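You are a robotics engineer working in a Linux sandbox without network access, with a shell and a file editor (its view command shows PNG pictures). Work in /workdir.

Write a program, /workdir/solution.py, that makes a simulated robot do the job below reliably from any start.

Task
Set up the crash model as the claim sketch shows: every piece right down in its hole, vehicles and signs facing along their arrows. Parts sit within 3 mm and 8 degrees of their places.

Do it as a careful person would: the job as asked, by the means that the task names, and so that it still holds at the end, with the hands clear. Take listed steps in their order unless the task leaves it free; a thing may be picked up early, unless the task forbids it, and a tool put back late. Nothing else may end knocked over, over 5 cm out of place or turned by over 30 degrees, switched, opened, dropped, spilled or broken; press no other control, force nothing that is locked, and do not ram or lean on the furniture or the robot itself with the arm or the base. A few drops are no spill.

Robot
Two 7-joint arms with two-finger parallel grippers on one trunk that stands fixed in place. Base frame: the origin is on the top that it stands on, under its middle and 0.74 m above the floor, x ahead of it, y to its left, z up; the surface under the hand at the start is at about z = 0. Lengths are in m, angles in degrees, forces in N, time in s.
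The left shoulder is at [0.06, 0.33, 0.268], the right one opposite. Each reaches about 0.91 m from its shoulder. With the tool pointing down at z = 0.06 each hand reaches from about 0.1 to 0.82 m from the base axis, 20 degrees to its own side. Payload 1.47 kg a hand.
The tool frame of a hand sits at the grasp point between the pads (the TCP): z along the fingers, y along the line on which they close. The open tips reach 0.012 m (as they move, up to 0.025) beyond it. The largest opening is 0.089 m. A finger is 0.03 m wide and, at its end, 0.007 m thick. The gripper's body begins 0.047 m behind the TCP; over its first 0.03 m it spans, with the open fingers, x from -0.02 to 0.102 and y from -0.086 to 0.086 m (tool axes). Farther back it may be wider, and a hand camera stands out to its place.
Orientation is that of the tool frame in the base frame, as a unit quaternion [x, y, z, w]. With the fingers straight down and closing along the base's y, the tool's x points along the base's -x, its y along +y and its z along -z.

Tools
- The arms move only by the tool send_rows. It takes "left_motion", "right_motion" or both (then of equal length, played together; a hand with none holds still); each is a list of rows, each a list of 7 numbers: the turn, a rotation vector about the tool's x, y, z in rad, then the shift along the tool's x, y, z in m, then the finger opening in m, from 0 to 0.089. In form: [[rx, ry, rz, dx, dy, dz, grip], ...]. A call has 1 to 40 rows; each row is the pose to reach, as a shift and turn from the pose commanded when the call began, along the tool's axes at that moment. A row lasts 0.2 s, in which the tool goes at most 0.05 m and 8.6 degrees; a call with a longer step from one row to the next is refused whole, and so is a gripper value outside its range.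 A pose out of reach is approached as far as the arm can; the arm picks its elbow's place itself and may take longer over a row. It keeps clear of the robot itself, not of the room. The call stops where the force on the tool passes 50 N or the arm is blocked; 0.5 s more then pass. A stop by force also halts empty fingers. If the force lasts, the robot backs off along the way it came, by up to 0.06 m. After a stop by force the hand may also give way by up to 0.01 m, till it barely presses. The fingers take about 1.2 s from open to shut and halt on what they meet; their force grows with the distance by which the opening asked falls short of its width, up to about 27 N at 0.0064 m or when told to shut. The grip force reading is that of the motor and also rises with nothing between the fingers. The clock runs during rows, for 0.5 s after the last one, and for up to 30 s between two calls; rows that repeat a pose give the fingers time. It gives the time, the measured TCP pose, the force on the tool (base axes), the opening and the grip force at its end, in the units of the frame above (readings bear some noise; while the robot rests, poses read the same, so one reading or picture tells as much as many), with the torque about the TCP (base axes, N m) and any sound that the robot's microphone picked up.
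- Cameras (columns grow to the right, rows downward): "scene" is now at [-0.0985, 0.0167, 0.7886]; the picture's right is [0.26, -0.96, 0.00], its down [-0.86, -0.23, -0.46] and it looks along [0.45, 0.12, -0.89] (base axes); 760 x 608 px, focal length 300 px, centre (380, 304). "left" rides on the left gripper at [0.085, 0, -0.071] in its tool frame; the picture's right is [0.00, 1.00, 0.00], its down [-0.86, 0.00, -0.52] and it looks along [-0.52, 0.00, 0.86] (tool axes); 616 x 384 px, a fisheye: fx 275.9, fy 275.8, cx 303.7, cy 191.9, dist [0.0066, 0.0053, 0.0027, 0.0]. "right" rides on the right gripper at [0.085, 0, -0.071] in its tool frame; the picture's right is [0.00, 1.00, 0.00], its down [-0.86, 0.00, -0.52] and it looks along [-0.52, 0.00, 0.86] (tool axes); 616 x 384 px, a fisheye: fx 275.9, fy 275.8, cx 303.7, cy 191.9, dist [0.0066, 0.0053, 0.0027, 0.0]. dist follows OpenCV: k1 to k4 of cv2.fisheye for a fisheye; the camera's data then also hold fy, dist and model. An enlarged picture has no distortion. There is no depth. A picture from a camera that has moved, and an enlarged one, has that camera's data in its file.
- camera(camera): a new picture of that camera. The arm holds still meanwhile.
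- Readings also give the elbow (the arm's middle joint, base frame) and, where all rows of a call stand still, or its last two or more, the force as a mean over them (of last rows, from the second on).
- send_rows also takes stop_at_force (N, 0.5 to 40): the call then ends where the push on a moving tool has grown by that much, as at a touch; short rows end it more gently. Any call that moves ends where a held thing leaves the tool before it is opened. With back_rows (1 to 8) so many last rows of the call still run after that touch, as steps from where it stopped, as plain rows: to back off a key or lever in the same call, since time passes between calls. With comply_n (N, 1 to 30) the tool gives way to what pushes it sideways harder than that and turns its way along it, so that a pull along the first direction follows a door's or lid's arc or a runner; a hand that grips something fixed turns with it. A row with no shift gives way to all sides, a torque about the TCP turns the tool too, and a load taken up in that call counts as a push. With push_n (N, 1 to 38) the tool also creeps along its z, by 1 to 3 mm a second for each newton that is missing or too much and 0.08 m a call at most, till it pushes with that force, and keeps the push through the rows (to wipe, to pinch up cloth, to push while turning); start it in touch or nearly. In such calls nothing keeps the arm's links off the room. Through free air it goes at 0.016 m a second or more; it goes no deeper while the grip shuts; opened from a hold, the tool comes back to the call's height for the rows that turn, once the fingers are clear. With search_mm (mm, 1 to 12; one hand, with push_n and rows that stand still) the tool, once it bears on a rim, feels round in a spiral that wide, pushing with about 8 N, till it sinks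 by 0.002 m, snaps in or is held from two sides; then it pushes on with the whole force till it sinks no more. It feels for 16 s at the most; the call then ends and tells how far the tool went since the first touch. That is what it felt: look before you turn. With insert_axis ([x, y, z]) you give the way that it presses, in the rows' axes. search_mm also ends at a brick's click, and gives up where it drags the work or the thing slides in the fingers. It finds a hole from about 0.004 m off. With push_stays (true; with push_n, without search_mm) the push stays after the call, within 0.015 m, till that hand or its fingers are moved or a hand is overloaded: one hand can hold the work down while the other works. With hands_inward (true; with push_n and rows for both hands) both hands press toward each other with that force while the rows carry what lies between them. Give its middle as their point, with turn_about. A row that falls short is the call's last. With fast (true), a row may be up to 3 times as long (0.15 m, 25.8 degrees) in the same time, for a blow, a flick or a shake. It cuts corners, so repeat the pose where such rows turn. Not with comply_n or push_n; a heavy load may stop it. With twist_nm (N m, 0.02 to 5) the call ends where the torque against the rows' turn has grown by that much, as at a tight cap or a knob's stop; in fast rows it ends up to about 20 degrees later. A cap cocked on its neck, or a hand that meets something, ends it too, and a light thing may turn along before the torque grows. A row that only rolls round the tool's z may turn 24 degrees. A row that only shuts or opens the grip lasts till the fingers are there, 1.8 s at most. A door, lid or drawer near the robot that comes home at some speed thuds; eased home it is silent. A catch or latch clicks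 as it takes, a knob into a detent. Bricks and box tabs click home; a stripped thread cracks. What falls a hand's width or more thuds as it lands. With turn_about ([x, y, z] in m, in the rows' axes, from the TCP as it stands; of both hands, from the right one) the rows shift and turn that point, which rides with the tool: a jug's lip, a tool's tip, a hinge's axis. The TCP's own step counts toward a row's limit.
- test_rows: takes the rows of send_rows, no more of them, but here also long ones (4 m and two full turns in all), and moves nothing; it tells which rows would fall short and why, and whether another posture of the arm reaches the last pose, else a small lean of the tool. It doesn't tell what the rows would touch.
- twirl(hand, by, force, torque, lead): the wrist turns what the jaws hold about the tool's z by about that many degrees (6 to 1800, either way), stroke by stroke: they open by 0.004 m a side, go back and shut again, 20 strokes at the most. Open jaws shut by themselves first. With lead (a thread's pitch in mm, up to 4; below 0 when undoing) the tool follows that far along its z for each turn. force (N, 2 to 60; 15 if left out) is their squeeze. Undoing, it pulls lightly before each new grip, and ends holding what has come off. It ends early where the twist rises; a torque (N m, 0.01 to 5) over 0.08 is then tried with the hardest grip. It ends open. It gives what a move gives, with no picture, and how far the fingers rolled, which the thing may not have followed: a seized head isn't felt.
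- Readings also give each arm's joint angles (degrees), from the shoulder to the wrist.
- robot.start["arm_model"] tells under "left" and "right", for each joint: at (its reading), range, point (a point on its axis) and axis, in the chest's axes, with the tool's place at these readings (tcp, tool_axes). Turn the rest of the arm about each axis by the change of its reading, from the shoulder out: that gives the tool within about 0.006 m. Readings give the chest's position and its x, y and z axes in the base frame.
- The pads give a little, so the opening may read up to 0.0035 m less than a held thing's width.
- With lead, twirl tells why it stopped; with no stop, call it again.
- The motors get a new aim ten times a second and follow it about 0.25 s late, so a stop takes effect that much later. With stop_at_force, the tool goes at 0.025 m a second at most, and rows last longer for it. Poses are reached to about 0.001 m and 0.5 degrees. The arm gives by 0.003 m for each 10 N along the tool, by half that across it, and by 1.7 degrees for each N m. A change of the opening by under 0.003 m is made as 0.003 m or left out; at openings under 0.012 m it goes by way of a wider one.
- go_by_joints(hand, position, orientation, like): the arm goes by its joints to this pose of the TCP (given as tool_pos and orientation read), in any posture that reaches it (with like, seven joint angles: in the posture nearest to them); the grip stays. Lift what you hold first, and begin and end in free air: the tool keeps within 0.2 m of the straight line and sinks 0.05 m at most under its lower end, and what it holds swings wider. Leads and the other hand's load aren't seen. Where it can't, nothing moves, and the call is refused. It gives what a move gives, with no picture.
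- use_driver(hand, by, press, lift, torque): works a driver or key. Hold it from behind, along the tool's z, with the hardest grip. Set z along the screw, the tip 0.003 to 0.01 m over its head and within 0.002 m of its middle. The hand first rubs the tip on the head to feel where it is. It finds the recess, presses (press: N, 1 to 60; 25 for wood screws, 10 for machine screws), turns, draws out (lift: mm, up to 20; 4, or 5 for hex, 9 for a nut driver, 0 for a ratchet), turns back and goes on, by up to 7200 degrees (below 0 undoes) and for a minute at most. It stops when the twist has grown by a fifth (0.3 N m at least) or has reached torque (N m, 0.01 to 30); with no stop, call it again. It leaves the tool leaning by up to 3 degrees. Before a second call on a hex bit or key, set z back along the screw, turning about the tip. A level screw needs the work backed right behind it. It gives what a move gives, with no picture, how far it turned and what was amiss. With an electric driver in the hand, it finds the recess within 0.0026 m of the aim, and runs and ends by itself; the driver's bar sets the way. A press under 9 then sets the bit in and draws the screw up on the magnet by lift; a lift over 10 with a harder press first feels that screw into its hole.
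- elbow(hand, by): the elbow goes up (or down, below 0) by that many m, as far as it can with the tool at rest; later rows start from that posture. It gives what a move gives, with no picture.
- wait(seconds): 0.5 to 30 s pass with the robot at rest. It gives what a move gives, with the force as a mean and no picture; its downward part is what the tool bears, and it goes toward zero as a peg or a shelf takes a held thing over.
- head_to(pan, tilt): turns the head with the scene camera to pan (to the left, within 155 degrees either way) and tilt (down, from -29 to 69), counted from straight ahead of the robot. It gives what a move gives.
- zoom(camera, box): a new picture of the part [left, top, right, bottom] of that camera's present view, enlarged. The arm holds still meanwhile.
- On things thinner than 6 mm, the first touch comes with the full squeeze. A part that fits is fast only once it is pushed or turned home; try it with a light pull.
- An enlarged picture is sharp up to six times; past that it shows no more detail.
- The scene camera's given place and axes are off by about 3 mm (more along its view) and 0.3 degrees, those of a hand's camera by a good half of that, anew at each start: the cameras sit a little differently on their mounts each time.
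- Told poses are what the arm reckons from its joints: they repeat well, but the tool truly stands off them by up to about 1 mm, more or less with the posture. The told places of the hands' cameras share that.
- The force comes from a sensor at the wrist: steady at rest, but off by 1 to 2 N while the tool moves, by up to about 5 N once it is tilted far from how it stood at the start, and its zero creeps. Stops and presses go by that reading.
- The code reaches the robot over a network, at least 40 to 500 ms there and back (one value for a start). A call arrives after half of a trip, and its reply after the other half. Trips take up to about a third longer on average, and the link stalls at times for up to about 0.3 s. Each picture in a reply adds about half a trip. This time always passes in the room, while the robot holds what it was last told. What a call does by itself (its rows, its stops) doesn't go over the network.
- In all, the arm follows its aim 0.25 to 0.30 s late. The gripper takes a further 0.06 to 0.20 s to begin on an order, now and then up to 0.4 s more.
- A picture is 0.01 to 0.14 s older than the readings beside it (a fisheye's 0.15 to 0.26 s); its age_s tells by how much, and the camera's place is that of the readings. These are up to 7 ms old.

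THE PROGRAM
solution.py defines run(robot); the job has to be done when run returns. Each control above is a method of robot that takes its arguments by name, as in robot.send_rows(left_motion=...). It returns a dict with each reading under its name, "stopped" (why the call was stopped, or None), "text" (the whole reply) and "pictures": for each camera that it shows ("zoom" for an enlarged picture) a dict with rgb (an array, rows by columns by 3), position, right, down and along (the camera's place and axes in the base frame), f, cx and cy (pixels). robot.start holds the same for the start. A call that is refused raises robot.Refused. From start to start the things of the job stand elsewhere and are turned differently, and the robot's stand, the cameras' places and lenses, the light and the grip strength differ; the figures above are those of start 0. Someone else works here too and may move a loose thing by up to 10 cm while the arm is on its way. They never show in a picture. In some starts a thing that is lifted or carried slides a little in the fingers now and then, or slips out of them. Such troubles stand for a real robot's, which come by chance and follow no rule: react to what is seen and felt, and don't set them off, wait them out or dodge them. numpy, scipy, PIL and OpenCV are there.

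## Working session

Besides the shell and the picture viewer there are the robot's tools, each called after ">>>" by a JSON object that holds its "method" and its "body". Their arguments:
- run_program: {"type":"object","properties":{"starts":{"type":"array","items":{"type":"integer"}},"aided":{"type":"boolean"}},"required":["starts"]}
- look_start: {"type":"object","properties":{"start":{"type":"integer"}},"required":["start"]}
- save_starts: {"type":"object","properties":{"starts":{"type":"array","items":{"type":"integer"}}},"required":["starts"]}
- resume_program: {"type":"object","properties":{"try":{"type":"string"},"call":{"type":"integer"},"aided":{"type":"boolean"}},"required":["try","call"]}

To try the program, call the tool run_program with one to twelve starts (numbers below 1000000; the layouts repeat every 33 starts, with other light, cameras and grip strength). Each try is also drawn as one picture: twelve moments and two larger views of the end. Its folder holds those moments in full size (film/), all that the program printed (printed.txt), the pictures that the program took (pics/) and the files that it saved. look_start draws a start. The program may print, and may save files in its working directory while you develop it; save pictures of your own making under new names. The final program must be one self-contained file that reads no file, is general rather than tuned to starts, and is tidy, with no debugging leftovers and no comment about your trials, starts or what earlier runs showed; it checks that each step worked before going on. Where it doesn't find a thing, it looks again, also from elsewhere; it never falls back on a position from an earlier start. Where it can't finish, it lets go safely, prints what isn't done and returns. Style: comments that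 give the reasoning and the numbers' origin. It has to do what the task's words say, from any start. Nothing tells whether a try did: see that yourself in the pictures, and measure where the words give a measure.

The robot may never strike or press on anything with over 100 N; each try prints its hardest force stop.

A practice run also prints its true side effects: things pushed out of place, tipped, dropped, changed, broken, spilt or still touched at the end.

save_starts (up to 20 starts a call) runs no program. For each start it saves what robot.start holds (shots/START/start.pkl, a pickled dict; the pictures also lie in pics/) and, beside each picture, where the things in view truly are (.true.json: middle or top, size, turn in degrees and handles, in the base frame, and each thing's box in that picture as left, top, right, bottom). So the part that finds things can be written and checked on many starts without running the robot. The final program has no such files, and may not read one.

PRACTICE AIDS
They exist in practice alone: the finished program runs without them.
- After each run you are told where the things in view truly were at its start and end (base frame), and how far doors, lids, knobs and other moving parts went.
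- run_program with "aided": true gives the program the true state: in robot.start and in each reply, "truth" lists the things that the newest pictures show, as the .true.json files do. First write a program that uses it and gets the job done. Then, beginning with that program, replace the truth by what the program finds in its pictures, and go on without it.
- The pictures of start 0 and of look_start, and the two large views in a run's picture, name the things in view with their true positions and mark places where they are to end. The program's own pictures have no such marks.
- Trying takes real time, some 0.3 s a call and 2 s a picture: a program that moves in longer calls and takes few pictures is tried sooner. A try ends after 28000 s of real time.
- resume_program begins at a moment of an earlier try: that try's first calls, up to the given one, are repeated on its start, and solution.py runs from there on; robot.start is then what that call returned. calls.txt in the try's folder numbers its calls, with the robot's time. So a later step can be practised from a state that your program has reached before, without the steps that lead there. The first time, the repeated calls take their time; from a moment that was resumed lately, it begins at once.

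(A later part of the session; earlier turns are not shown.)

```bash
cd /workdir && cat src/c_vision.py src/d_find.py src/e_body.py
```

```text
# ---------------------------------------------------------------- seeing

BINS = (14, 44, 44)


def colour_bins(rgb):
    """Histogram cell by brightness, redness and blueness. Logarithms make shade a mere shift."""
    log = np.log(np.asarray(rgb, np.float32) + 12)
    cells = [(log.mean(-1) - 2.5) / 3.2, (log[..., 0] - log[..., 1] + 1.2) / 3.0, (log[..., 2] - log[..., 1] + 2) / 3.2]
    return np.ravel_multi_index([np.clip(c * n, 0, n - 1).astype(np.int16) for c, n in zip(cells, BINS)], BINS)


def colour_model(index):
    """How a colour may come out under shade, gloss and what is left of a camera's colour cast."""
    random, count = np.random.default_rng(index), 40000
    shade = random.normal(-0.3, 0.65, (count, 1))
    bounce = np.clip(-shade, 0, 1.3) * random.uniform(-0.4, 1.4, (count, 1)).clip(0)        # the desk lights shaded faces warmly
    light = (np.array(list(COLOURS.values())[index]) / 255) ** 2.2 * np.exp(shade + bounce * [0.17, 0, -0.24])
    light += np.exp(random.normal(-3.7, 1.3, (count, 1))) * (random.random((count, 1)) < 0.3)
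    rgb = 255 * light ** (1 / 2.2) * random.normal(1, 0.025, (count, 3)) + random.normal(0, 1.5, (count, 3))
    counts = np.bincount(colour_bins(np.clip(rgb, 0, 255)), minlength=np.prod(BINS)).reshape(BINS)
    return gaussian_filter(counts / count, 0.5).ravel()


@lru_cache(None)
def colour_odds():
    """Log odds of each colour, for each histogram cell, against the surroundings: mostly desk and wood."""
    models = np.array([colour_model(index) for index in range(UNKNOWN)])
    around = 0.5 * models[COLOUR_INDEX["desk"]] + 0.2 * models[COLOUR_INDEX["wood"]] + 0.3 * models.mean(0) + 1e-6
    return np.log(np.clip(0.15 + np.vstack([models, 0.85 * around]) / around, 0, 20)).astype(np.float32)


class View:
    """One enlarged (pinhole) picture and what is known to be in it."""

    CELL = 4        # px to a cell of the depth buffer

    def __init__(self, picture, camera, gain):
        self.camera, self.origin = camera, camera[:3, 3]
        self.f, self.middle = picture["f"], np.array([picture["cx"], picture["cy"]]) - 0.5
        rgb = picture["rgb"].astype(np.float32)
        self.size = np.array(rgb.shape[1::-1])
        self.rgb, self.halved = cv2.GaussianBlur(rgb, (0, 0), 0.8), cv2.pyrDown(rgb)
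        self.drawn = {}
        self.tint(gain)

    def tint(self, gain):
        self.rgb, self.halved = self.rgb * np.float32(gain), self.halved * np.float32(gain)
        self.bins = colour_bins(self.halved).astype(np.int32)
        self.expect([])

    def project(self, points):
        """Pixel and depth of points."""
        local = (points - self.origin) @ self.camera[:3, :3]
        return local[..., :2] / np.maximum(local[..., 2:], 0.01) * self.f + self.middle, local[..., 2]

    def rays(self, pixels):
        """Rays through pixels, scaled to a depth of 1."""
        flat = (np.asarray(pixels, float) - self.middle) / self.f
        return np.concatenate([flat, np.ones_like(flat[..., :1])], -1) @ self.camera[:3, :3].T

    def sample(self, points):
        """The colours at points, and which of the points show."""
        pixels, depths = self.project(points)
        colours = cv2.remap(self.rgb, pixels[None].astype(np.float32), None, cv2.INTER_LINEAR)[0]
        return colours, self.shows(pixels, depths)

    def draw(self, shape, T):
        """Depth and colour of a thing for each cell of the picture."""
        key = id(shape), T.tobytes()
        if key not in self.drawn:
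            cells = self.size // self.CELL
            depth, colour = np.full(cells[::-1], np.inf, np.float32), np.full(cells[::-1], UNKNOWN, np.int8)
            origin = carry(inverse(T), self.origin)
            for solid in shape.solids:
                pixels, depths = self.project(carry(T, solid.corners))
                low = np.clip(pixels.min(0) // self.CELL, 0, cells).astype(int)
                high = np.clip(pixels.max(0) // self.CELL + 1, 0, cells).astype(int)
                if depths.max() > 0.01 and (high > low).all():
                    part = np.s_[low[1]:high[1], low[0]:high[0]]
                    centres = (grid(range(low[1], high[1]), range(low[0], high[0]))[:, ::-1] + 0.5) * self.CELL - 0.5
                    t = solid.enter(origin, self.rays(centres) @ T[:3, :3]).reshape(depth[part].shape)
                    colour[part][t < depth[part]] = solid.colour
                    depth[part] = np.minimum(depth[part], t)
            self.drawn[key] = depth, colour, shape
        return self.drawn[key][:2]

    def expect(self, things):
        """Sets the other things, as (shape, pose): they hide what is behind them and explain their colours."""
        depth = np.full((self.size // self.CELL)[::-1], 9, np.float32)
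        colour = np.full(depth.shape, UNKNOWN, np.int8)
        for shape, T in things:
            its_depth, its_colour = self.draw(shape, T)
            colour = np.where(its_depth < depth, its_colour, colour)
            depth = np.minimum(depth, its_depth)
        self.depth, self.behind = cv2.erode(depth, np.ones((3, 3))), colour
        self.explained = np.zeros(self.bins.shape, np.float32)
        for index in set(np.unique(colour)) - {UNKNOWN}:
            near = cv2.dilate((colour == index).astype(np.uint8), np.ones((3, 3)))
            near = cv2.resize(near, self.bins.shape[::-1], interpolation=cv2.INTER_NEAREST)
            self.explained = np.maximum(self.explained, near * colour_odds()[index][self.bins])
        self.maps = {}

    def evidence(self, index, blur=0):
        """A colour's log odds over the picture (at half size), less what the expected things account for."""
        if (index, blur) not in self.maps:
            if blur:
                self.maps[index, blur] = cv2.GaussianBlur(self.evidence(index), (0, 0), blur / 2)
            else:
                self.maps[index, blur] = np.maximum(colour_odds()[index][self.bins] - self.explained, -1.9)
        return self.maps[index, blur]

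    def shows(self, pixels, depths, margin=0):
        """Which points lie in the picture and are not hidden by an expected thing."""
        inside = ((pixels >= margin) & (pixels <= self.size - 1 - margin)).all(-1) & (depths > 0.02)
        cells = (np.clip(pixels, 0, self.size // self.CELL * self.CELL - 1) / self.CELL).astype(int)
        slack = 2 * MM + 3 * self.CELL * depths / self.f        # a surface mustn't hide what rests on it
        return inside & (depths < self.depth[cells[..., 1], cells[..., 0]] + slack)

    def colour_score(self, shape, poses, blur=0):
        """For each pose, the evidence summed over what would show of the thing, in px."""
        if len(poses) > 1500:        # spares memory
            return np.concatenate([self.colour_score(shape, poses[k:k + 1500], blur) for k in range(0, len(poses), 1500)])
        centres = carry(poses, shape.centre)
        towards = np.einsum("nij,ni->nj", poses[:, :3, :3], self.origin - centres)
        used, which = np.unique(np.argmax(towards @ DIRECTIONS.T, 1), return_inverse=True)
        points, colours, areas = (np.array(column) for column in zip(*map(shape.aspect, used)))
        pixels, depths = self.project(carry(poses, points[which]))
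        present, layers = np.unique(colours, return_inverse=True)
        stack = np.array([self.evidence(index, blur) for index in present])
        halves = np.clip(pixels / 2 + 0.5, 0, np.array(self.bins.shape[::-1]) - 1).astype(int)
        values = stack[layers.reshape(colours.shape)[which], halves[..., 1], halves[..., 0]]
        return (values * self.shows(pixels, depths)).mean(1) * areas[which] * (self.f / depths.mean(1)) ** 2

    def holder_score(self, poses, margin):
        """For each pose of a holder, by how much its rim is redder than the desk beside it, and its holes darker."""
        def read(picture, points):
            pixels, depths = self.project(carry(poses, points))
            column, row = np.moveaxis(np.clip(pixels, 0, self.size - 1).astype(int), -1, 0)
            return np.where(self.shows(pixels, depths), picture[row, column], np.nan)

        along = np.linspace(-0.8, 0.8, 9)
        outward = np.repeat([X, -X, Y, -Y], len(along), 0)
        rim = (outward + np.cross(Z, outward) * np.tile(along, 4)[:, None]) * HOLDER.corners.max(0) * (1, 1, 0)
        log_rgb, px = np.log(self.rgb + 12), self.f / np.median(self.project(poses[:, :3, 3])[1])
        warmth = cv2.GaussianBlur(log_rgb[..., 0] - log_rgb[..., 2], (0, 0), 1.5)
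        step = read(warmth, rim - margin * outward) - read(warmth, rim + margin * outward - Z * HOLDER_TOP)
        spots = cv2.morphologyEx(log_rgb[..., 0], cv2.MORPH_BLACKHAT, np.ones((int(14 * MM * px) | 1,) * 2))
        spots = cv2.dilate(spots, np.ones((int(1.3 * margin * px) | 1,) * 2))
        # Wood and desk differ by about 0.2 in warmth. A step of twice that is something else.
        return (np.nansum(0.2 - np.abs(np.clip(step, -0.1, 0.4) - 0.2), 1)
                + np.nansum(np.clip(read(spots, HOLDER_HOLES * MM), 0, 0.7), 1))

    def outline(self, shape, T, most):
        """Points on the visible colour borders of a thing: place, outward normal in the picture, solids."""
        rows, owner = shape.edges
        origin = carry(inverse(T), self.origin)
        sight = rows[:, :3] - origin
        pixels, depths = self.project(carry(T, rows[:, :3]))
        rim = (sight * rows[:, 6:9]).sum(1) * (sight * rows[:, 9:12]).sum(1) < 0
        chosen = np.flatnonzero(rim & self.shows(pixels, depths, 6))
        chosen = chosen[np.linspace(0, len(chosen) - 1, min(len(chosen), 2 * most)).astype(int)]
        rows, owner, pixels, depths = rows[chosen], owner[chosen], pixels[chosen], depths[chosen]
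        along = self.project(carry(T, rows[:, :3] + 0.1 * MM * rows[:, 3:6]))[0] - pixels
        normals = unit(along[:, ::-1] * [1, -1])
        inward = np.array([solid.corners.mean(0) for solid in shape.solids])[owner] - rows[:, :3]
        inward = self.project(carry(T, rows[:, :3] + 0.01 * inward))[0] - pixels
        normals *= -np.sign((normals * inward).sum(1))[:, None]
        # Rays 1.5 px to either side tell which colours meet there, and whether the point is covered.
        _, inner = shape.cast(origin, self.rays(pixels - 1.5 * normals) @ T[:3, :3])
        beyond, outer = shape.cast(origin, self.rays(pixels + 1.5 * normals) @ T[:3, :3])
        slack = 1.5 * MM + 4 * depths / self.f
        good = (inner == owner) & (beyond > depths - slack) & (shape.colours[inner] != shape.colours[outer])
        return rows[good, :3], normals[good], inner[good], outer[good]

    def edges(self, shape, T, reach, most=300):
        """Looks up to `reach` px across the outline for the colour step that suits it best.

        Gives the points (in the thing's frame), their normals, the pixels found, their weights and solids.
        """
        points, normals, inner, outer = self.outline(shape, T, most)
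        if len(points) < 3:
            return points[:0], normals[:0], normals[:0], np.zeros(0), inner[:0]
        pixels = self.project(carry(T, points))[0]
        steps = np.arange(-reach - 4, reach + 5)
        lines = (pixels[:, None] + steps[:, None] * normals[:, None]).astype(np.float32)
        sideways = (1.5 * normals[:, None, ::-1] * [1, -1]).astype(np.float32)
        profile = sum(cv2.remap(self.rgb, lines + k * sideways, None, cv2.INTER_LINEAR, borderMode=cv2.BORDER_REPLICATE)
                      for k in (-1, 0, 1)) / 3
        bins = colour_bins(profile)
        odds = colour_odds()
        belongs = np.tanh((odds[shape.colours[inner, None], bins] - odds[shape.colours[outer, None], bins]) / 2)
        suits = (belongs[:, 1:-7] + belongs[:, 2:-6] - belongs[:, 6:-2] - belongs[:, 7:-1]) / 4
        root = np.sqrt(profile + 12)        # evens out the steps in light and in shade
        slope = norm(root[:, 2:] - root[:, :-2])
        before, here, after = slope[:, 2:-4], slope[:, 3:-3], slope[:, 4:-2]
        merit = 0.5 * np.log(np.minimum(here, 2.0) + 0.05) + 1.5 * suits - (steps[4:-4] / reach) ** 2
        merit[(here < before) | (here < after)] = -np.inf
        best = np.arange(len(points)), merit.argmax(1)
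        curve = np.minimum(before[best] - 2 * here[best] + after[best], -1e-6)
        offset = steps[4:-4][best[1]] + np.clip((before[best] - after[best]) / (2 * curve), -0.5, 0.5)
        weight = np.clip((here[best] - 0.15) / 0.5, 0, 1) * np.clip(0.7 + 1.5 * suits[best], 0.1, 1)
        return points, normals, pixels + offset[:, None] * normals, weight * np.isfinite(merit[best]), inner


def stiffness(shift, spin, axes=np.eye(3)):
    """Information matrix of a pose from its spreads along and about the given axes."""
    both = np.kron(np.eye(2), axes)
    return both @ np.diag(1 / np.concatenate([np.broadcast_to(shift, 3), np.broadcast_to(spin, 3)]) ** 2) @ both.T


def fit_edges(shape, T, views, prior, reaches=(10, 5, 3), anchor=None, gap_below=None):
    """Fits a pose to the edges in some views (Gauss-Newton, with outliers faded out).

    `prior` is the information that holds it to `anchor` (T if left out). `gap_below` gives a pose's
    gap to what it rests on, and the point of touch. Returns the pose, the share of the outline
    that met an edge, and the covariance.
    """
    anchor = T if anchor is None else anchor
    loose = COLOUR_INDEX["green"]        # a tree's crown is lumpy by about 0.7 mm
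    for reach in reaches:
        found = [view.edges(shape, T, reach) for view in views]
        for width in (reach, reach / 2, max(reach / 4, 1.0)):
            centre = carry(T, shape.centre)
            off = np.concatenate([centre - carry(anchor, shape.centre), turn_of(T[:3, :3] @ anchor[:3, :3].T)])
            H, g, met, total = prior.copy(), prior @ off, 0.0, 0
            for view, (points, normals, targets, weight, inner) in zip(views, found):
                placed = carry(T, points)
                pixels, depths = view.project(placed)
                miss = ((pixels - targets) * normals).sum(1)
                tip = -((pixels - view.middle) * normals).sum(1, keepdims=True)
                push = np.hstack([view.f * normals, tip]) / depths[:, None] @ view.camera[:3, :3].T
                J = np.hstack([push, np.cross(placed - centre, push)])
                scatter = np.hypot(0.5, np.where(shape.colours[inner] == loose, 0.7, 0.12) * MM * view.f / depths)
                w = weight / (1 + (miss / (width * 1.5 * scatter)) ** 2) ** 2
                w /= scatter ** 2 * max(1, len(miss) / 25)        # neighbours err alike: 25 count as independent
                H += J.T @ (J * w[:, None])
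                g += J.T @ (w * miss)
                met += np.minimum(2 * weight, 1) @ np.exp(-0.5 * (miss / (1.7 * scatter)) ** 2)
                total += len(miss)
            if gap_below:
                gap, touch = gap_below(T)
                J = np.concatenate([Z, np.cross(touch - centre, Z)])
                w = 1 / (0.7 * MM) ** 2 / (1 + (gap / (6 * MM)) ** 2) ** 2
                H += w * np.outer(J, J)
                g += w * gap * J
            T = nudged(T, -np.linalg.solve(H, g), centre)
    return T, met / max(total, 20), np.linalg.inv(H)


def climb(score, shape, T, shift, spin, rounds=3):
    """Improves a pose by a score: random steps of the given spreads, then ever smaller."""
    random = np.random.default_rng(0)
    spread = np.concatenate([np.broadcast_to(shift, 3), np.broadcast_to(spin, 3)])
    for k in range(rounds):
        steps = random.normal(size=(150, 6)) * spread * 0.6 ** k
        steps[0] = 0
        poses = nudged(T, steps, carry(T, shape.centre))
        scores = score(poses)
        T = poses[np.argmax(scores)]
    return T, scores.max()


# ---------------------------------------------------------------- finding pieces

VEHICLES = ("car", "pickup", "van", "bus")
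SIGNS = ("stop sign", "speed sign", "school sign")
# What gives each kind away: colours, the height (mm) of that part's middle, and its radius (mm).
LANDMARKS = {
    "car": (["red"], 12, 14), "pickup": (["blue"], 13, 14), "van": (["white"], 16, 15), "bus": (["yellow"], 18, 16),
    "marker": (["pink"], 45, 6), "hydrant": (["red"], 12, 7), "barrel": (["orange"], 14, 7),
    "stop sign": (["red", "grey"], 52, 8), "speed sign": (["white", "grey"], 52, 8),
    "school sign": (["yellow", "grey"], 52, 8), "tree": (["green"], 40, 14), "lamp": (["cream", "black"], 62, 5),
}


HALF_TURN = pose(turn(Z * np.pi))


def is_round(kind):
    return kind not in VEHICLES + SIGNS


def spread_out(directions, apart):
    kept = []
    for direction in directions:
        if all(direction @ other < np.cos(apart) for other in kept):
            kept.append(direction)
    return kept


@lru_cache(None)
def postures(kind, any_way):
    """Rotations in which a piece can rest on a flat top, or, with any_way, lean on something."""
    shape = SHAPES[kind]
    volumes = np.array([solid.hull.volume for solid in shape.solids])
    mass_centre = volumes @ np.array([solid.corners.mean(0) for solid in shape.solids]) / volumes.sum()
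    planes = ConvexHull(shape.corners).equations
    heights = -(planes[:, :3] @ mass_centre + planes[:, 3])
    feet = mass_centre + heights[:, None] * planes[:, :3]
    stable = (feet @ planes[:, :3].T + planes[:, 3]).max(1) < 0.2 * MM        # the weight falls within that face
    downs = [-Z, *planes[stable, :3][np.argsort(heights[stable])], *(sphere(50) if any_way else [])]
    if is_round(kind):        # rolling about its axis hardly changes its looks
        downs = [np.array([np.hypot(d[0], d[1]), 0, d[2]]) for d in downs]
    rotations = []
    for down in spread_out(downs, 12 * DEG):
        upright = Rotation.align_vectors([-Z], [down])[0].as_matrix()
        yaws = [0] if is_round(kind) and abs(down[2]) > 0.99 else np.arange(0, 360, 20 if any_way else 15)
        rotations += [turn(Z * yaw * DEG) @ upright for yaw in yaws]
    return np.array(rotations)


class Ground:
    """The desk with the slabs (board and holders) on it."""

    def __init__(self, slabs):
        self.slabs = [(inverse(T), shape.corners.max(0)[:2], T[2, 3]) for shape, T in slabs]

    def height(self, points, inset=1.5 * MM):
        height = np.zeros(points.shape[:-1])
        for back, half, top in self.slabs:
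            height[(np.abs(carry(back, points)[..., :2]) < half - inset).all(-1)] = top
        return height

    def seated(self, T):
        """Whether a piece stands with its peg sunk into a slab."""
        top = self.height(T[None, :3, 3])[0]
        return top > 0 and T[2, 2] > 0.97 and T[2, 3] < top + PEG_LENGTH / 2

    def gap_below(self, shape):
        """A function that gives a pose's least gap to the ground and the point where that is."""
        skin = np.vstack([shape.corners, shape.edges[0][::8, :3]])

        def gap(T):
            points = T[None, :3, 3] if self.seated(T) else carry(T, skin)
            gaps = points[:, 2] - self.height(points)
            return gaps.min(), points[np.argmin(gaps)]
        return gap


def peaks(view, kind, allowed, count):
    """Pixels where the kind's landmark colours gather; `allowed` tells which places to search."""
    colours, height, radius = LANDMARKS[kind]
    found = []
    rays = view.rays((grid(*map(range, view.depth.shape))[:, ::-1] + 0.5) * view.CELL - 0.5)
    mask = np.zeros(len(rays), bool)
    for z in (10 * MM, height * MM + BOARD_TOP):
        depths = (z - view.origin[2]) / np.minimum(rays[:, 2], -1e-3)
        mask |= allowed(view.origin + rays * depths[:, None]) & (depths < view.depth.ravel() + 0.02)
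    if not mask.any():
        return found
    size = radius * MM * view.f / np.median(depths[mask]) / view.CELL
    for colour in colours:
        evidence = cv2.resize(np.maximum(view.evidence(COLOUR_INDEX[colour]), -0.3), view.depth.shape[::-1],
                              interpolation=cv2.INTER_AREA)
        blob = cv2.GaussianBlur(evidence, (0, 0), 0.6 * size) - 0.7 * cv2.GaussianBlur(evidence, (0, 0), 2 * size)
        tops = (blob == cv2.dilate(blob, np.ones((2 * int(size) + 3,) * 2))) & mask.reshape(blob.shape) & (blob > 0.12)
        order = np.argsort(-blob[tops])[:count]
        found += list((np.argwhere(tops)[order, ::-1] + 0.5) * view.CELL)
    return found


def guesses(view, kind, ground, pixel, any_way, keep):
    """The likeliest poses of a piece whose landmark shows near that pixel, with their colour scores."""
    shape, (_, height, radius) = SHAPES[kind], LANDMARKS[kind]
    R, landmark, ray = postures(kind, any_way), Z * height * MM, view.rays(pixel)
    sunk = R[:, 2, 2] > 0.999
    rest = -(R[:, 2] @ shape.corners.T).min(1)
    R = np.concatenate([R, R, R[sunk]])
    z = np.concatenate([rest, rest + HOLDER_TOP, np.full(sunk.sum(), HOLDER_TOP + MM)])
    on_slab = np.arange(len(R)) >= len(rest)
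    marks = view.origin + ray * ((z + (R @ landmark)[:, 2] - view.origin[2]) / ray[2])[:, None]
    poses = pose(R, marks - R @ landmark)
    poses = poses[~on_slab | (ground.height(carry(poses, shape.centre), -10 * MM) > 0)]
    reach = radius * MM * (0.9 if kind in VEHICLES else 0.6)
    px = view.f / norm(marks[0] - view.origin)
    poses = np.concatenate([shifted(poses, step) for step in grid((-reach, 0, reach), (-reach, 0, reach), (0,))])
    scores = view.colour_score(shape, poses, round(0.3 * reach * px, 0))
    best = []
    while len(best) < keep and scores.max() > 0:
        T = poses[np.argmax(scores)]
        scores[(angle_between(poses, T) < 35 * DEG) & (np.abs(poses[:, 2, 3] - T[2, 3]) < 8 * MM)] = 0
        score = partial(view.colour_score, shape, blur=round(MM * px, 0))
        best.append(climb(score, shape, T, [0.4 * reach, 0.4 * reach, MM], [4 * DEG, 4 * DEG, 8 * DEG]))
    return best


def settle(views, kind, ground, T, rough=True):
    """Measures a resting piece from a guess: its pose, the share of its outline seen, its covariance."""
    shape = SHAPES[kind]
    px = MM * views[-1].f / norm(T[:3, 3] - views[-1].origin)
    reaches = [int(np.clip(mm * px, 2, 24)) for mm in ((3.5, 2, 1, 0.7) if rough else (2, 1, 0.7))]
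    return fit_edges(shape, T, views, stiffness(8 * MM, 12 * DEG), reaches, gap_below=ground.gap_below(shape))


# ---------------------------------------------------------------- the robot's body

SIDES = {"left": 1, "right": -1}
# Links and joint ranges of the arms, as robot.start["arm_model"] tells them.
UPPER_ARM, FOREARM, HAND = np.array([[0.0525, 0, 0.293], [-0.0775, 0, 0.3425], [-0.076, 0, 0.2468]])
JOINT_LOW = np.radians([-175, -116, -175, -3, -175, -95, -175])
JOINT_HIGH = np.radians([175, 118, 175, 181, 175, 178, 175])
CAMERA = pose(np.column_stack([Y, unit([-0.856, 0, -0.517]), unit([-0.517, 0, 0.856])]), (0.085, 0, -0.071))
FULLY_OPEN = 0.0889


def shoulder(hand):
    return np.array([0.06, 0.33 * SIDES[hand], 0.268])


def about(axis, angles):
    return turn(np.multiply.outer(angles, axis))


def forward(hand, q):
    """Tool poses for rows of joint angles, and the balls (centres, radii) that enclose the arm's links."""
    s, q = -SIDES[hand], np.asarray(q).T
    R2 = about(Z, s * q[0]) @ about(Y, q[1])
    R3 = R2 @ about(Z, s * q[2])
    R4 = R3 @ about(Y, q[3])
    R6 = R4 @ about(Z, s * q[4]) @ about(Y, q[5])
    elbow = shoulder(hand) + R3 @ UPPER_ARM
    wrist = elbow + R4 @ FOREARM
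    tool = pose(R6 @ about(Z, s * q[6] + np.pi), wrist + R6 @ HAND)
    balls = [shoulder(hand) + R2 @ Z * d for d in (0.08, 0.14, 0.2)] + [elbow]
    balls += [elbow + R4 @ (FOREARM[0], 0, d) for d in np.arange(0.04, 0.31, 0.05)] + [wrist]
    balls += [carry(tool, -Z * d) for d in (0.27, 0.235, 0.2, 0.165)]
    return tool, np.stack(balls, -2)


# Radii of these balls: upper arm, elbow, forearm, wrist, and the hand's shank.
LINK_RADII = np.array([0.075] * 3 + [0.085] + [0.055] * 6 + [0.07] + [0.045] * 4)
BEYOND_ELBOW = np.s_[4:]


def arm_postures(hand, T):
    """All joint angles that reach a tool pose, with the last joint in steps of 3 degrees.

    That joint fixes the wrist's place, its distance the elbow's bend, and the wrist's cross axis,
    which stands square to the forearm, the plane of the arm.
    """
    s = -SIDES[hand]
    q7 = np.radians(np.arange(-171, 172, 3))
    R6 = T[:3, :3] @ about(Z, -s * q7 - np.pi)
    span = T[:3, 3] - R6 @ HAND - shoulder(hand)
    bend = (norm(span) ** 2 - UPPER_ARM @ UPPER_ARM - FOREARM @ FOREARM) / (2 * norm(UPPER_ARM) * norm(FOREARM))
    q4 = np.arccos(np.clip(bend, -1, 1)) + np.arctan2(*UPPER_ARM[::2]) - np.arctan2(*FOREARM[::2])
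    E = about(Y, q4)
    own, line, cross_axis = unit(UPPER_ARM + E @ FOREARM), unit(span), R6[:, :, 1]
    own_side = np.cross(Y, own)
    along = (cross_axis * line).sum(1)
    square = cross_axis - along[:, None] * line
    cosine = -(E[:, :, 2] * own).sum(1) * along / ((E[:, :, 2] * own_side).sum(1) * norm(square) + 1e-12)
    possible = (np.abs(bend) < 0.98) & (np.abs(cosine) < 1)
    found = []
    for swing, lean in product((1, -1), repeat=2):
        sine = swing * np.sqrt(np.maximum(1 - cosine ** 2, 0))
        side = cosine[:, None] * unit(square) + sine[:, None] * np.cross(line, unit(square))
        R3 = np.stack([side, np.cross(line, side), line], 2) @ np.stack([own_side, 0 * own + Y, own], 1)
        M = np.swapaxes(R3 @ E, 1, 2) @ R6
        found.append(np.column_stack([
            s * np.arctan2(lean * R3[:, 1, 2], lean * R3[:, 0, 2]), lean * np.arccos(np.clip(R3[:, 2, 2], -1, 1)),
            s * np.arctan2(lean * R3[:, 2, 1], -lean * R3[:, 2, 0]), q4,
            s * np.arctan2(-M[:, 0, 1], M[:, 1, 1]), np.arctan2(-M[:, 2, 0], M[:, 2, 2]), q7])[possible])
    q = np.vstack(found)
    return q[((q > JOINT_LOW + 6 * DEG) & (q < JOINT_HIGH - 6 * DEG)).all(1)]


def fingertip(opening):
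    """How far the tips reach beyond the TCP: the fingers swing on 55 mm links."""
    return np.sqrt(0.055 ** 2 - (0.035465 - (FULLY_OPEN - opening) / 2) ** 2) - 0.03004


PAD_WIDTH, PAD_LENGTH, PAD_CORNER = 30 * MM, 39 * MM, 4 * MM


def finger_parts(opening):
    """Pads first, then their links (mm, tool frame), as measured from pictures."""
    y, tip = opening / 2 / MM, fingertip(opening) / MM
    pad = np.vstack([lathe((4, 0), sides=12)[:, :2] + (x, tip - 4) for x in (-11, 11)] + [grid((-15, 15), (tip - 39,))])

    def link(half, *joints):
        discs = np.vstack([lathe((r, 0), sides=8)[:, :2] + (at_y, at_z) for at_y, at_z, r in joints])
        return prism(discs, (-half, half))[:, [1, 0, 2]]

    root, knee, knuckle = (y + 11, tip - 46, 8), (y + 25, tip - 61, 7), (0.73 * y + 47, tip - 80, 7)
    finger = [prism(pad, (y, y + 7)), box((-8, 8), (y + 7, y + 13), (tip - 48, tip - 10)), link(8, root, knee),
              link(7, knee, knuckle), link(14, root, (20, -72, 8)), link(7, knuckle, (35, -85, 8))]
    return [("black", part * (1, side, 1)) for part in finger for side in (1, -1)]


HAND_PARTS = [("white", np.vstack([box((-22, 22), (-50, 50), (-47,)), box((-33, 33), (-50, 50), (-110,)), lathe((38, -150))])),
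              ("black", box((-55, -30), (-15, 15), (-120, -80))), ("black", box((70, 102), (-22, 22), (-100, -65))),
              ("black", np.vstack([box((30, 40), (-15, 15), (-130, -115)), box((80, 90), (-15, 15), (-105, -90))]))]


@lru_cache(None)
def gripper_shape(opening_mm, with_camera):
    return Shape(finger_parts(opening_mm * MM) + HAND_PARTS[:4 if with_camera else 1])


@lru_cache(None)
def gripper_balls(opening_mm, fine):
    """Points on the gripper's edges and faces (or just its corners), and the room that each is to have."""
    points, room = [], []
    for k, solid in enumerate(gripper_shape(opening_mm, True).solids):
        pitch, margin = (4 * MM, 0) if k < 4 else (9 * MM, 2 * MM) if k < 12 else (11 * MM, 6 * MM)
        skin = solid.corners
        if fine:
            inner = grid(*(np.linspace(a, b, int((b - a) / pitch) + 2) for a, b in zip(skin.min(0), skin.max(0))))
            depth = (inner @ solid.planes[:, :3].T + solid.planes[:, 3]).max(1)
            skin = np.vstack([skin, solid.edge_points(pitch)[:, :3], inner[(depth < 1e-5) & (depth > -pitch / 2)]])
        skin = skin[np.unique(np.round(skin / (0.6 * pitch if k > 1 else MM)), axis=0, return_index=True)[1]]
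        points.append(skin)
        room.append(np.full(len(skin), margin))
    return np.vstack(points), np.concatenate(room)


def arm_shape(balls):
    """The arm's links as white solids, for what they hide in a picture."""
    skins = (balls[:, None] + 1.1 * LINK_RADII[:, None, None] * sphere(20)) / MM
    return Shape([("white", skins[list(link)].reshape(-1, 3)) for link in ((0, 2), (2, 3), (3, 4), (4, 9), (10, 11), (11, 14))])


# The arms' pedestals and the head's mast, which leans back to the scene camera.
PEDESTALS = [("white", lathe(*rings) + (60, y, 0)) for y in (330, -330)
             for rings in (((64, 0), (64, 12)), ((47, 0), (47, 170)), ((75, 170), (85, 270), (60, 335)))]
MAST = [("grey", lathe((56, 0), (56, 12))), ("black", box((-35, 65), (-32, 32), (0, 90))),
        ("grey", np.vstack([box((-30, 30), (-25, 25), (60,)), box((-170, -110), (-25, 25), (680,))]))]
TRUNK = Shape(PEDESTALS + MAST)
```

```bash
cd /workdir && cat src/f_world.py
```

```text
# ---------------------------------------------------------------- what stands where

# The pieces, in the order of the leaflet's steps.
KIT = ["car", "pickup", "van", "bus", "marker", "hydrant", "barrel", "barrel",
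       "stop sign", "stop sign", "speed sign", "school sign", "tree", "tree", "lamp"]


class Thing:
    """A shape with its pose, which is None while the thing is lost."""

    def __init__(self, kind, shape, T=None):
        self.kind, self.shape, self.T = kind, shape, T
        self.measured = False       # by a hand camera, from close by, leaving no doubt of kind and heading
        self.place = None           # the Place that it has been checked to sit in
        self.tries = 0

    @property
    def centre(self):
        return carry(self.T, self.shape.centre)


class Place:
    """A hole of the board with a heading in quarter turns; `kind` is what the sketch wants there."""

    def __init__(self, hole, quarters, kind=None):
        self.hole, self.kind = hole, kind
        self.on_board = HOLE_POSES[hole] @ pose(turn(Z * quarters * np.pi / 2))


def block(T, half, disc=0.0, ball=0.0):
    """An obstacle: a box with its upright edges rounded by `disc`, grown all round by `ball`."""
    return T, np.array(half, float), disc, ball


def rod(a, b, radius):
    a, b = np.asarray(a, float), np.asarray(b, float)
    return block(pose(frame_along(unit(b - a)), (a + b) / 2), (0, 0, norm(b - a) / 2), ball=radius)


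@lru_cache(None)
def blocks_of(shape):
    """A thing's first three solids and its largest ones, each as a box or a cylinder."""
    if shape in (SKETCH, LEAFLET):
        return [block(SHEET @ pose(position=(0, 0.148, -0.05)), (0.21, 0.15, 0.05))]
    blocks = []
    for k, solid in enumerate(shape.solids):
        low, high = solid.corners.min(0), solid.corners.max(0)
        half = (high - low) / 2
        if half.min() > MM and (k < 3 or (len(shape.solids) < 8 and solid.hull.volume > 2e-7)):
            radius = norm((solid.corners - (low + high) / 2)[:, :2]).max()
            is_disc = radius < 1.05 * half[:2].min()
            blocks.append(block(pose(position=(low + high) / 2), half, half[:2].min() * is_disc))
    return blocks


def clearance(blocks, points, radii=0.0, enough=0.03):
    """Least distance (up to `enough`) from each set of balls (..., n, 3) to some obstacles."""
    least = np.full(points.shape[:-2], enough)
    flat = points.reshape(-1, 3).astype(np.float32)
    if not len(flat):
        return least
    low, high = flat.min(0) - enough - np.max(radii), flat.max(0) + enough + np.max(radii)
    for T, half, disc, ball in blocks:
        extent = np.abs(T[:3, :3]) @ half + ball
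        if (T[:3, 3] + extent > low).all() and (T[:3, 3] - extent < high).all():
            local = T[:3, :3].T.astype(np.float32) @ flat.T
            x, y, z = np.abs(local - np.float32(T[:3, 3] @ T[:3, :3])[:, None]) - np.float32(half - (disc, disc, 0))[:, None]
            side = np.hypot(np.maximum(x, 0), np.maximum(y, 0)) + np.minimum(np.maximum(x, y), 0) - disc
            distance = np.hypot(np.maximum(side, 0), np.maximum(z, 0)) + np.minimum(np.maximum(side, z), 0)
            least = np.minimum(least, (distance.reshape(points.shape[:-1]) - ball - radii).min(-1))
    return least


TRUNK_BLOCKS = [block(pose(position=(0, 0, 0.006)), (0.056, 0.056, 0.006), 0.056),
                block(pose(position=(0.015, 0, 0.045)), (0.05, 0.032, 0.045)), rod((0, 0, 0.06), (-0.14, 0, 0.68), 0.04)]
for _hand in SIDES:
    TRUNK_BLOCKS += [block(pose(position=shoulder(_hand) * (1, 1, 0) + Z * z), (r, r, h), r)
                     for r, z, h in ((0.064, 0.006, 0.006), (0.05, 0.09, 0.09), (0.08, 0.25, 0.08))]
    TRUNK_BLOCKS.append(block(pose(position=(-0.005, shoulder(_hand)[1], 0.04)), (0.03, 0.03, 0.04)))        # its plugs


class World:
    def __init__(self):
        self.board = Thing("board", BOARD)
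        self.holders = [Thing("holder", HOLDER), Thing("holder", HOLDER)]
        self.sketch, self.leaflet = Thing("sketch", SKETCH), Thing("leaflet", LEAFLET)
        self.pieces = [Thing(kind, SHAPES[kind]) for kind in KIT]
        self.places = []
        self.middle = 0.0       # y of the desk's middle

    def known(self, but=()):
        things = [self.board, *self.holders, self.sketch, self.leaflet, *self.pieces]
        return [thing for thing in things if thing.T is not None and thing not in but]

    def ground(self, but=None):
        return Ground([(slab.shape, slab.T) for slab in (self.board, *self.holders) if slab.T is not None and slab is not but])

    def on_desk(self, points):
        """Which points are over the part of the desk that lies before the stands."""
        inside = (points[:, 0] > -0.05) & (points[:, 0] < 0.64) & (np.abs(points[:, 1] - self.middle) < 0.62)
        inside &= clearance(TRUNK_BLOCKS, points[:, None]) > 4 * MM
        for stand in (self.sketch, self.leaflet):
            if stand.T is not None:
                local = carry(inverse(stand.T), points)
                inside &= (np.abs(local[:, 0]) > 0.225) | (local[:, 1] < 0.55 * local[:, 2])
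        return inside

    def obstacles(self, but=()):
        """The things on the desk, the desk, the counter to its right, and what stands behind it."""
        edge = self.middle - 0.6
        blocks = [block(pose(position=(0, 0, -1)), (2, 2, 1)), block(pose(position=(1.8, 0, 0)), (1, 2, 1)),
                  block(pose(position=(0, edge - 1, 0)), (2, 1, 0.17)),
                  block(pose(position=(0, edge - 1.08, 0)), (2, 1, 0.36))]
        for thing in self.known(but):
            doubt = 3 * MM if thing in self.pieces and not thing.measured else 0.0
            blocks += [(thing.T @ T, half, disc, doubt) for T, half, disc, _ in blocks_of(thing.shape)]
        return blocks

    def shift(self, slab, T):
        """Gives a slab a new pose; what stands on it goes along."""
        if slab.T is not None:
            under = Ground([(slab.shape, slab.T)])
            for piece in self.pieces:
                if piece.T is not None and under.height(piece.centre[None])[0] > 0:
                    piece.T = T @ inverse(slab.T) @ piece.T
        slab.T = T


def flat_pose(thing, x, y, yaw):
    height = {"board": BOARD_TOP, "holder": HOLDER_TOP}.get(thing.kind, 0.0)
    return pose(about(Z, yaw), np.stack(np.broadcast_arrays(x, y, height), -1))


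def fit_flat(views, thing, T, reaches, doubt=0.02):
    """Fits the board, a holder or a stand, which all stand level, to its edges."""
    level = flat_pose(thing, *T[:2, 3], yaw_of(T))
    prior = stiffness([doubt, doubt, doubt / 10], [0.3 * DEG, 0.3 * DEG, doubt / 0.25])
    return fit_edges(thing.shape, T, views, prior, reaches, level)[:2]


def find_flat(view, thing, ground):
    """Searches the free desk for the board, a holder or a stand; gives a pose and its edge share."""
    shape = LEAFLET_AND_DESK if thing.kind == "leaflet" else thing.shape
    if thing.kind in ("board", "holder"):
        xs, yaws = np.arange(0.1, 0.55, 0.025), np.arange(0, 360, 10)
    else:        # a stand faces the robot from the back of the desk
        xs, yaws = np.arange(0.36, 0.7, 0.02), np.arange(-120, -59, 6)
    poses = flat_pose(thing, *grid(xs, np.arange(-0.7, 0.71, 0.025), yaws * DEG).T)
    pixels, _ = view.project(poses[:, :3, 3])
    in_view = (np.abs(pixels / view.size - 0.5) < 0.7).all(1)
    poses = poses[in_view & (ground.height(poses[:, :3, 3], -0.06 * (thing.kind == "holder")) == 0)]
    if not len(poses):
        return None, 0.0
    px = MM * view.f / np.median(norm(poses[:, :3, 3] - view.origin))

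    def score(poses, mm):
        if thing.kind == "holder":
            return view.holder_score(poses, 3 * mm * MM)
        return view.colour_score(shape, poses, round(mm * px))

    scores, fits = score(poses, 6), []
    for _ in range(6):
        T = poses[np.argmax(scores)]
        scores[(norm(poses[:, :3, 3] - T[:3, 3]) < 0.04) & (angle_between(poses, T) < 20 * DEG)] = -np.inf
        T, _ = climb(partial(score, mm=2), shape, T, [0.012, 0.012, 0], [0, 0, 4 * DEG], rounds=4)
        T, share = fit_flat([view], thing, T, [int(np.clip(mm * px, 3, 24)) for mm in (14, 8, 4, 2)])
        fits.append((share ** 2 * score(T[None], 2)[0], T, share))
    return max(fits, key=lambda fit: fit[0])[1:]


def colour_cast(view, board_pose):
    """Gains that even out a camera's colour cast and brightness, from the board's greys; None if too few show."""
    points = grid(np.arange(-175, 176, 5.0), np.arange(-130, 131, 5.0), (0,)) * MM
    paint = BOARD.colours[BOARD.cast(points + Z * 0.01, -Z)[1]]
    seen, shows = view.sample(carry(board_pose, points))
    usable = shows & np.isin(paint, [COLOUR_INDEX[name] for name in ("road", "paving", "white")]) & (seen.max(1) < 235)
    if usable.sum() < 100:
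        return None
    ratios = np.log(np.array(list(COLOURS.values()))[paint[usable]] / (seen[usable] + 1))
    brightness = np.percentile(ratios.mean(1), 65)        # glare brightens a part of the board
    return np.exp(np.median(ratios - ratios.mean(1, keepdims=True), 0) + np.clip(brightness, -0.25, 0.25))


def read_sketch(view, T):
    """The places that the sketch shows, or None if any symbol or arrow is in doubt.

    Each symbol is tried on each hole in each heading. Its merit is by how much it matches the
    picture better than the bare map does; the kit is then matched to the holes as a whole.
    """
    palette, plain = np.array(list(COLOURS.values()), float), Shape(printed(street_map(*MAP_COLOURS)))

    def bare(points):
        return palette[np.minimum(plain.colours[plain.cast(points + Z * 0.01, -Z)[1]], UNKNOWN - 1)]

    everywhere = grid(np.arange(-175, 176, 5.0), np.arange(-130, 131, 5.0), (0,)) * MM
    seen, shows = view.sample(carry(T @ MAP, everywhere))
    if shows.mean() < 0.9:
        return None
    gain = np.median(bare(everywhere)[shows] / (seen[shows] + 1), 0)
    merits, matches = {}, {}
    for kind in set(KIT):
        points, colours = symbol(kind)
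        headings = [Place(hole, quarters).on_board for hole in range(len(HOLES)) for quarters in range(4)]
        on_map = carry(np.array(headings), points).reshape(-1, 3)
        seen = gain * np.vstack([view.sample(carry(T @ MAP, part))[0] for part in np.array_split(on_map, 10)])
        drawn = np.minimum(norm(seen.reshape(len(HOLES), 4, -1, 3) - palette[colours]), 90)
        blank = np.minimum(norm(seen - bare(on_map)), 90).reshape(drawn.shape)
        merits[kind], matches[kind] = (blank - drawn).sum(2), (drawn < 60).mean(2)
    places = []
    for k, hole in zip(*linear_sum_assignment([merits[kind].max(1) for kind in KIT], maximize=True)):
        kind = KIT[k]
        order = np.argsort(-merits[kind][hole])
        lead = merits[kind][hole, order[0]] - merits[kind][hole, order[1]]
        log("read", kind, HOLES[hole], order[0], "match %.2f lead %.0f" % (matches[kind][hole, order[0]], lead))  #dbg
        if matches[kind][hole, order[0]] < 0.5 or (not is_round(kind) and lead < 1500):        # an arrow's head gives 5000
            return None
        places.append(Place(hole, order[0], kind))
    return places


def printed_side(view, T):
    """1 if a sign's lettering is where this pose has it, -1 if it is on the other side, 0 if that doesn't show."""
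    towards = unit(carry(inverse(T), view.origin) - Z * 52 * MM)[0]
    face = grid((2.6 * np.sign(towards),), np.arange(-7, 7.1, 0.5), np.arange(48, 56.1, 0.5)) * MM
    colours, shows = view.sample(carry(T, face))
    if abs(towards) < 0.25 or shows.mean() < 0.9:
        return 0
    brightness, plane = np.log(colours[:, 1] + 12), np.column_stack([face[:, 1:], np.ones(len(face))])
    rough = np.std(brightness - plane @ np.linalg.lstsq(plane, brightness, rcond=None)[0])
    view.rough = rough  #dbg
    return int(np.sign(towards)) * (int(rough > 0.06) - int(rough < 0.035))        # grain alone gives about 0.015


class Sighting:
    """A pose in which a kind of piece may show in a view, fitted to the edges there."""

    def __init__(self, view, kind, ground, T, rough=True):
        self.view, self.kind = view, kind
        self.T, self.share, self.covariance = settle([view], kind, ground, T, rough)
        self.plain = kind not in SIGNS        # whether the view leaves no doubt which way it faces
        if kind in SIGNS:
            front = printed_side(view, self.T)
            self.plain = front != 0
            if front < 0:
                self.T, self.share, self.covariance = settle([view], kind, ground, self.T @ HALF_TURN, False)
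        self.centre = carry(self.T, SHAPES[kind].centre)
        self.gap = ground.gap_below(SHAPES[kind])(self.T)[0]
        self.weigh()

    def weigh(self):
        """Trust runs from 0 to 1: the edges must fit, the colours agree, and the piece rest on something.

        Of two rivals for the same pixels, the one that explains more of them has the higher merit.
        """
        evidence, area = evidence_for(self.view, self.kind, self.T)
        colours = np.clip(0.2 + 0.7 * evidence + 3 * max(self.share - 0.7, 0), 0, 1)        # glare spoils colours, not edges
        self.trust = self.share * colours / (1 + (self.gap / (9 * MM)) ** 4)
        self.merit = self.trust ** 2 * max(evidence + 0.5, 0.1) * area


def drawn_to_colours(view, kind, T, shift=4 * MM, spin=6 * DEG):
    """A pose moved to where the piece's colours are; they reach farther than its edges do."""
    px = view.f / norm(T[:3, 3] - view.origin)
    for scale in (1, 0.4):
        score = partial(view.colour_score, SHAPES[kind], blur=round(0.35 * shift * scale * px))
        T = climb(score, SHAPES[kind], T, scale * shift * np.array([1, 1, 0.2]), scale * spin)[0]
    return T


def polished(sighting, ground):
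    """Tries again from near a sighting that fits only in part, as when windows are matched one too far along."""
    view, kind = sighting.view, sighting.kind
    for _ in range(3):
        if not 0.25 < sighting.share < 0.8:
            break
        steps = [step * MM * X for step in (-10, -4, 4, 10) * (kind in VEHICLES)] + [0 * X]
        starts = [drawn_to_colours(view, kind, sighting.T)] + [sighting.T @ pose(position=step) for step in steps]
        best = max((Sighting(view, kind, ground, T) for T in starts), key=lambda other: other.merit)
        if best.merit < 1.05 * sighting.merit:
            break
        sighting = best
    return sighting


def with_rivals(sighting, ground):
    """A sighting and, for a vehicle, the half-turned poses that have much the same outline."""
    kind, rivals = sighting.kind, []
    if kind in VEHICLES and sighting.trust > 0.25:
        for axis in sighting.T[:3, :3].T:
            T = nudged(sighting.T, np.concatenate([0 * axis, np.pi * axis]), sighting.centre)
            rivals.append(Sighting(sighting.view, kind, ground, shifted(T, -Z * ground.gap_below(SHAPES[kind])(T)[0])))
        rivals.append(polished(max(rivals, key=lambda rival: rival.merit), ground))
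    return [polished(sighting, ground) if sighting.trust > 0.25 else sighting, *rivals]


def sightings(view, kind, ground, allowed, any_way=False, count=4):
    found = []
    for pixel in peaks(view, kind, allowed, count):
        options = guesses(view, kind, ground, pixel, any_way, 5 if any_way else 4)
        fitted = [Sighting(view, kind, ground, T) for T, score in options
                  if score > 0.5 * options[0][1] and evidence_for(view, kind, T)[0] > 0.25]
        if fitted:
            found += with_rivals(max(fitted, key=lambda sighting: sighting.merit), ground) + fitted
    return [sighting for sighting in found if allowed(sighting.centre[None])[0]]


def evidence_for(view, kind, T):
    """The mean colour evidence over the area within a piece's outline (what is hidden gives none), and that area."""
    shape = SHAPES[kind]
    centre = carry(T, shape.centre)
    area = shape.aspect(int(np.argmax(DIRECTIONS @ (T[:3, :3].T @ (view.origin - centre)))))[2]
    return view.colour_score(shape, T[None])[0] / (area * (view.f / view.project(centre)[1]) ** 2), area
```

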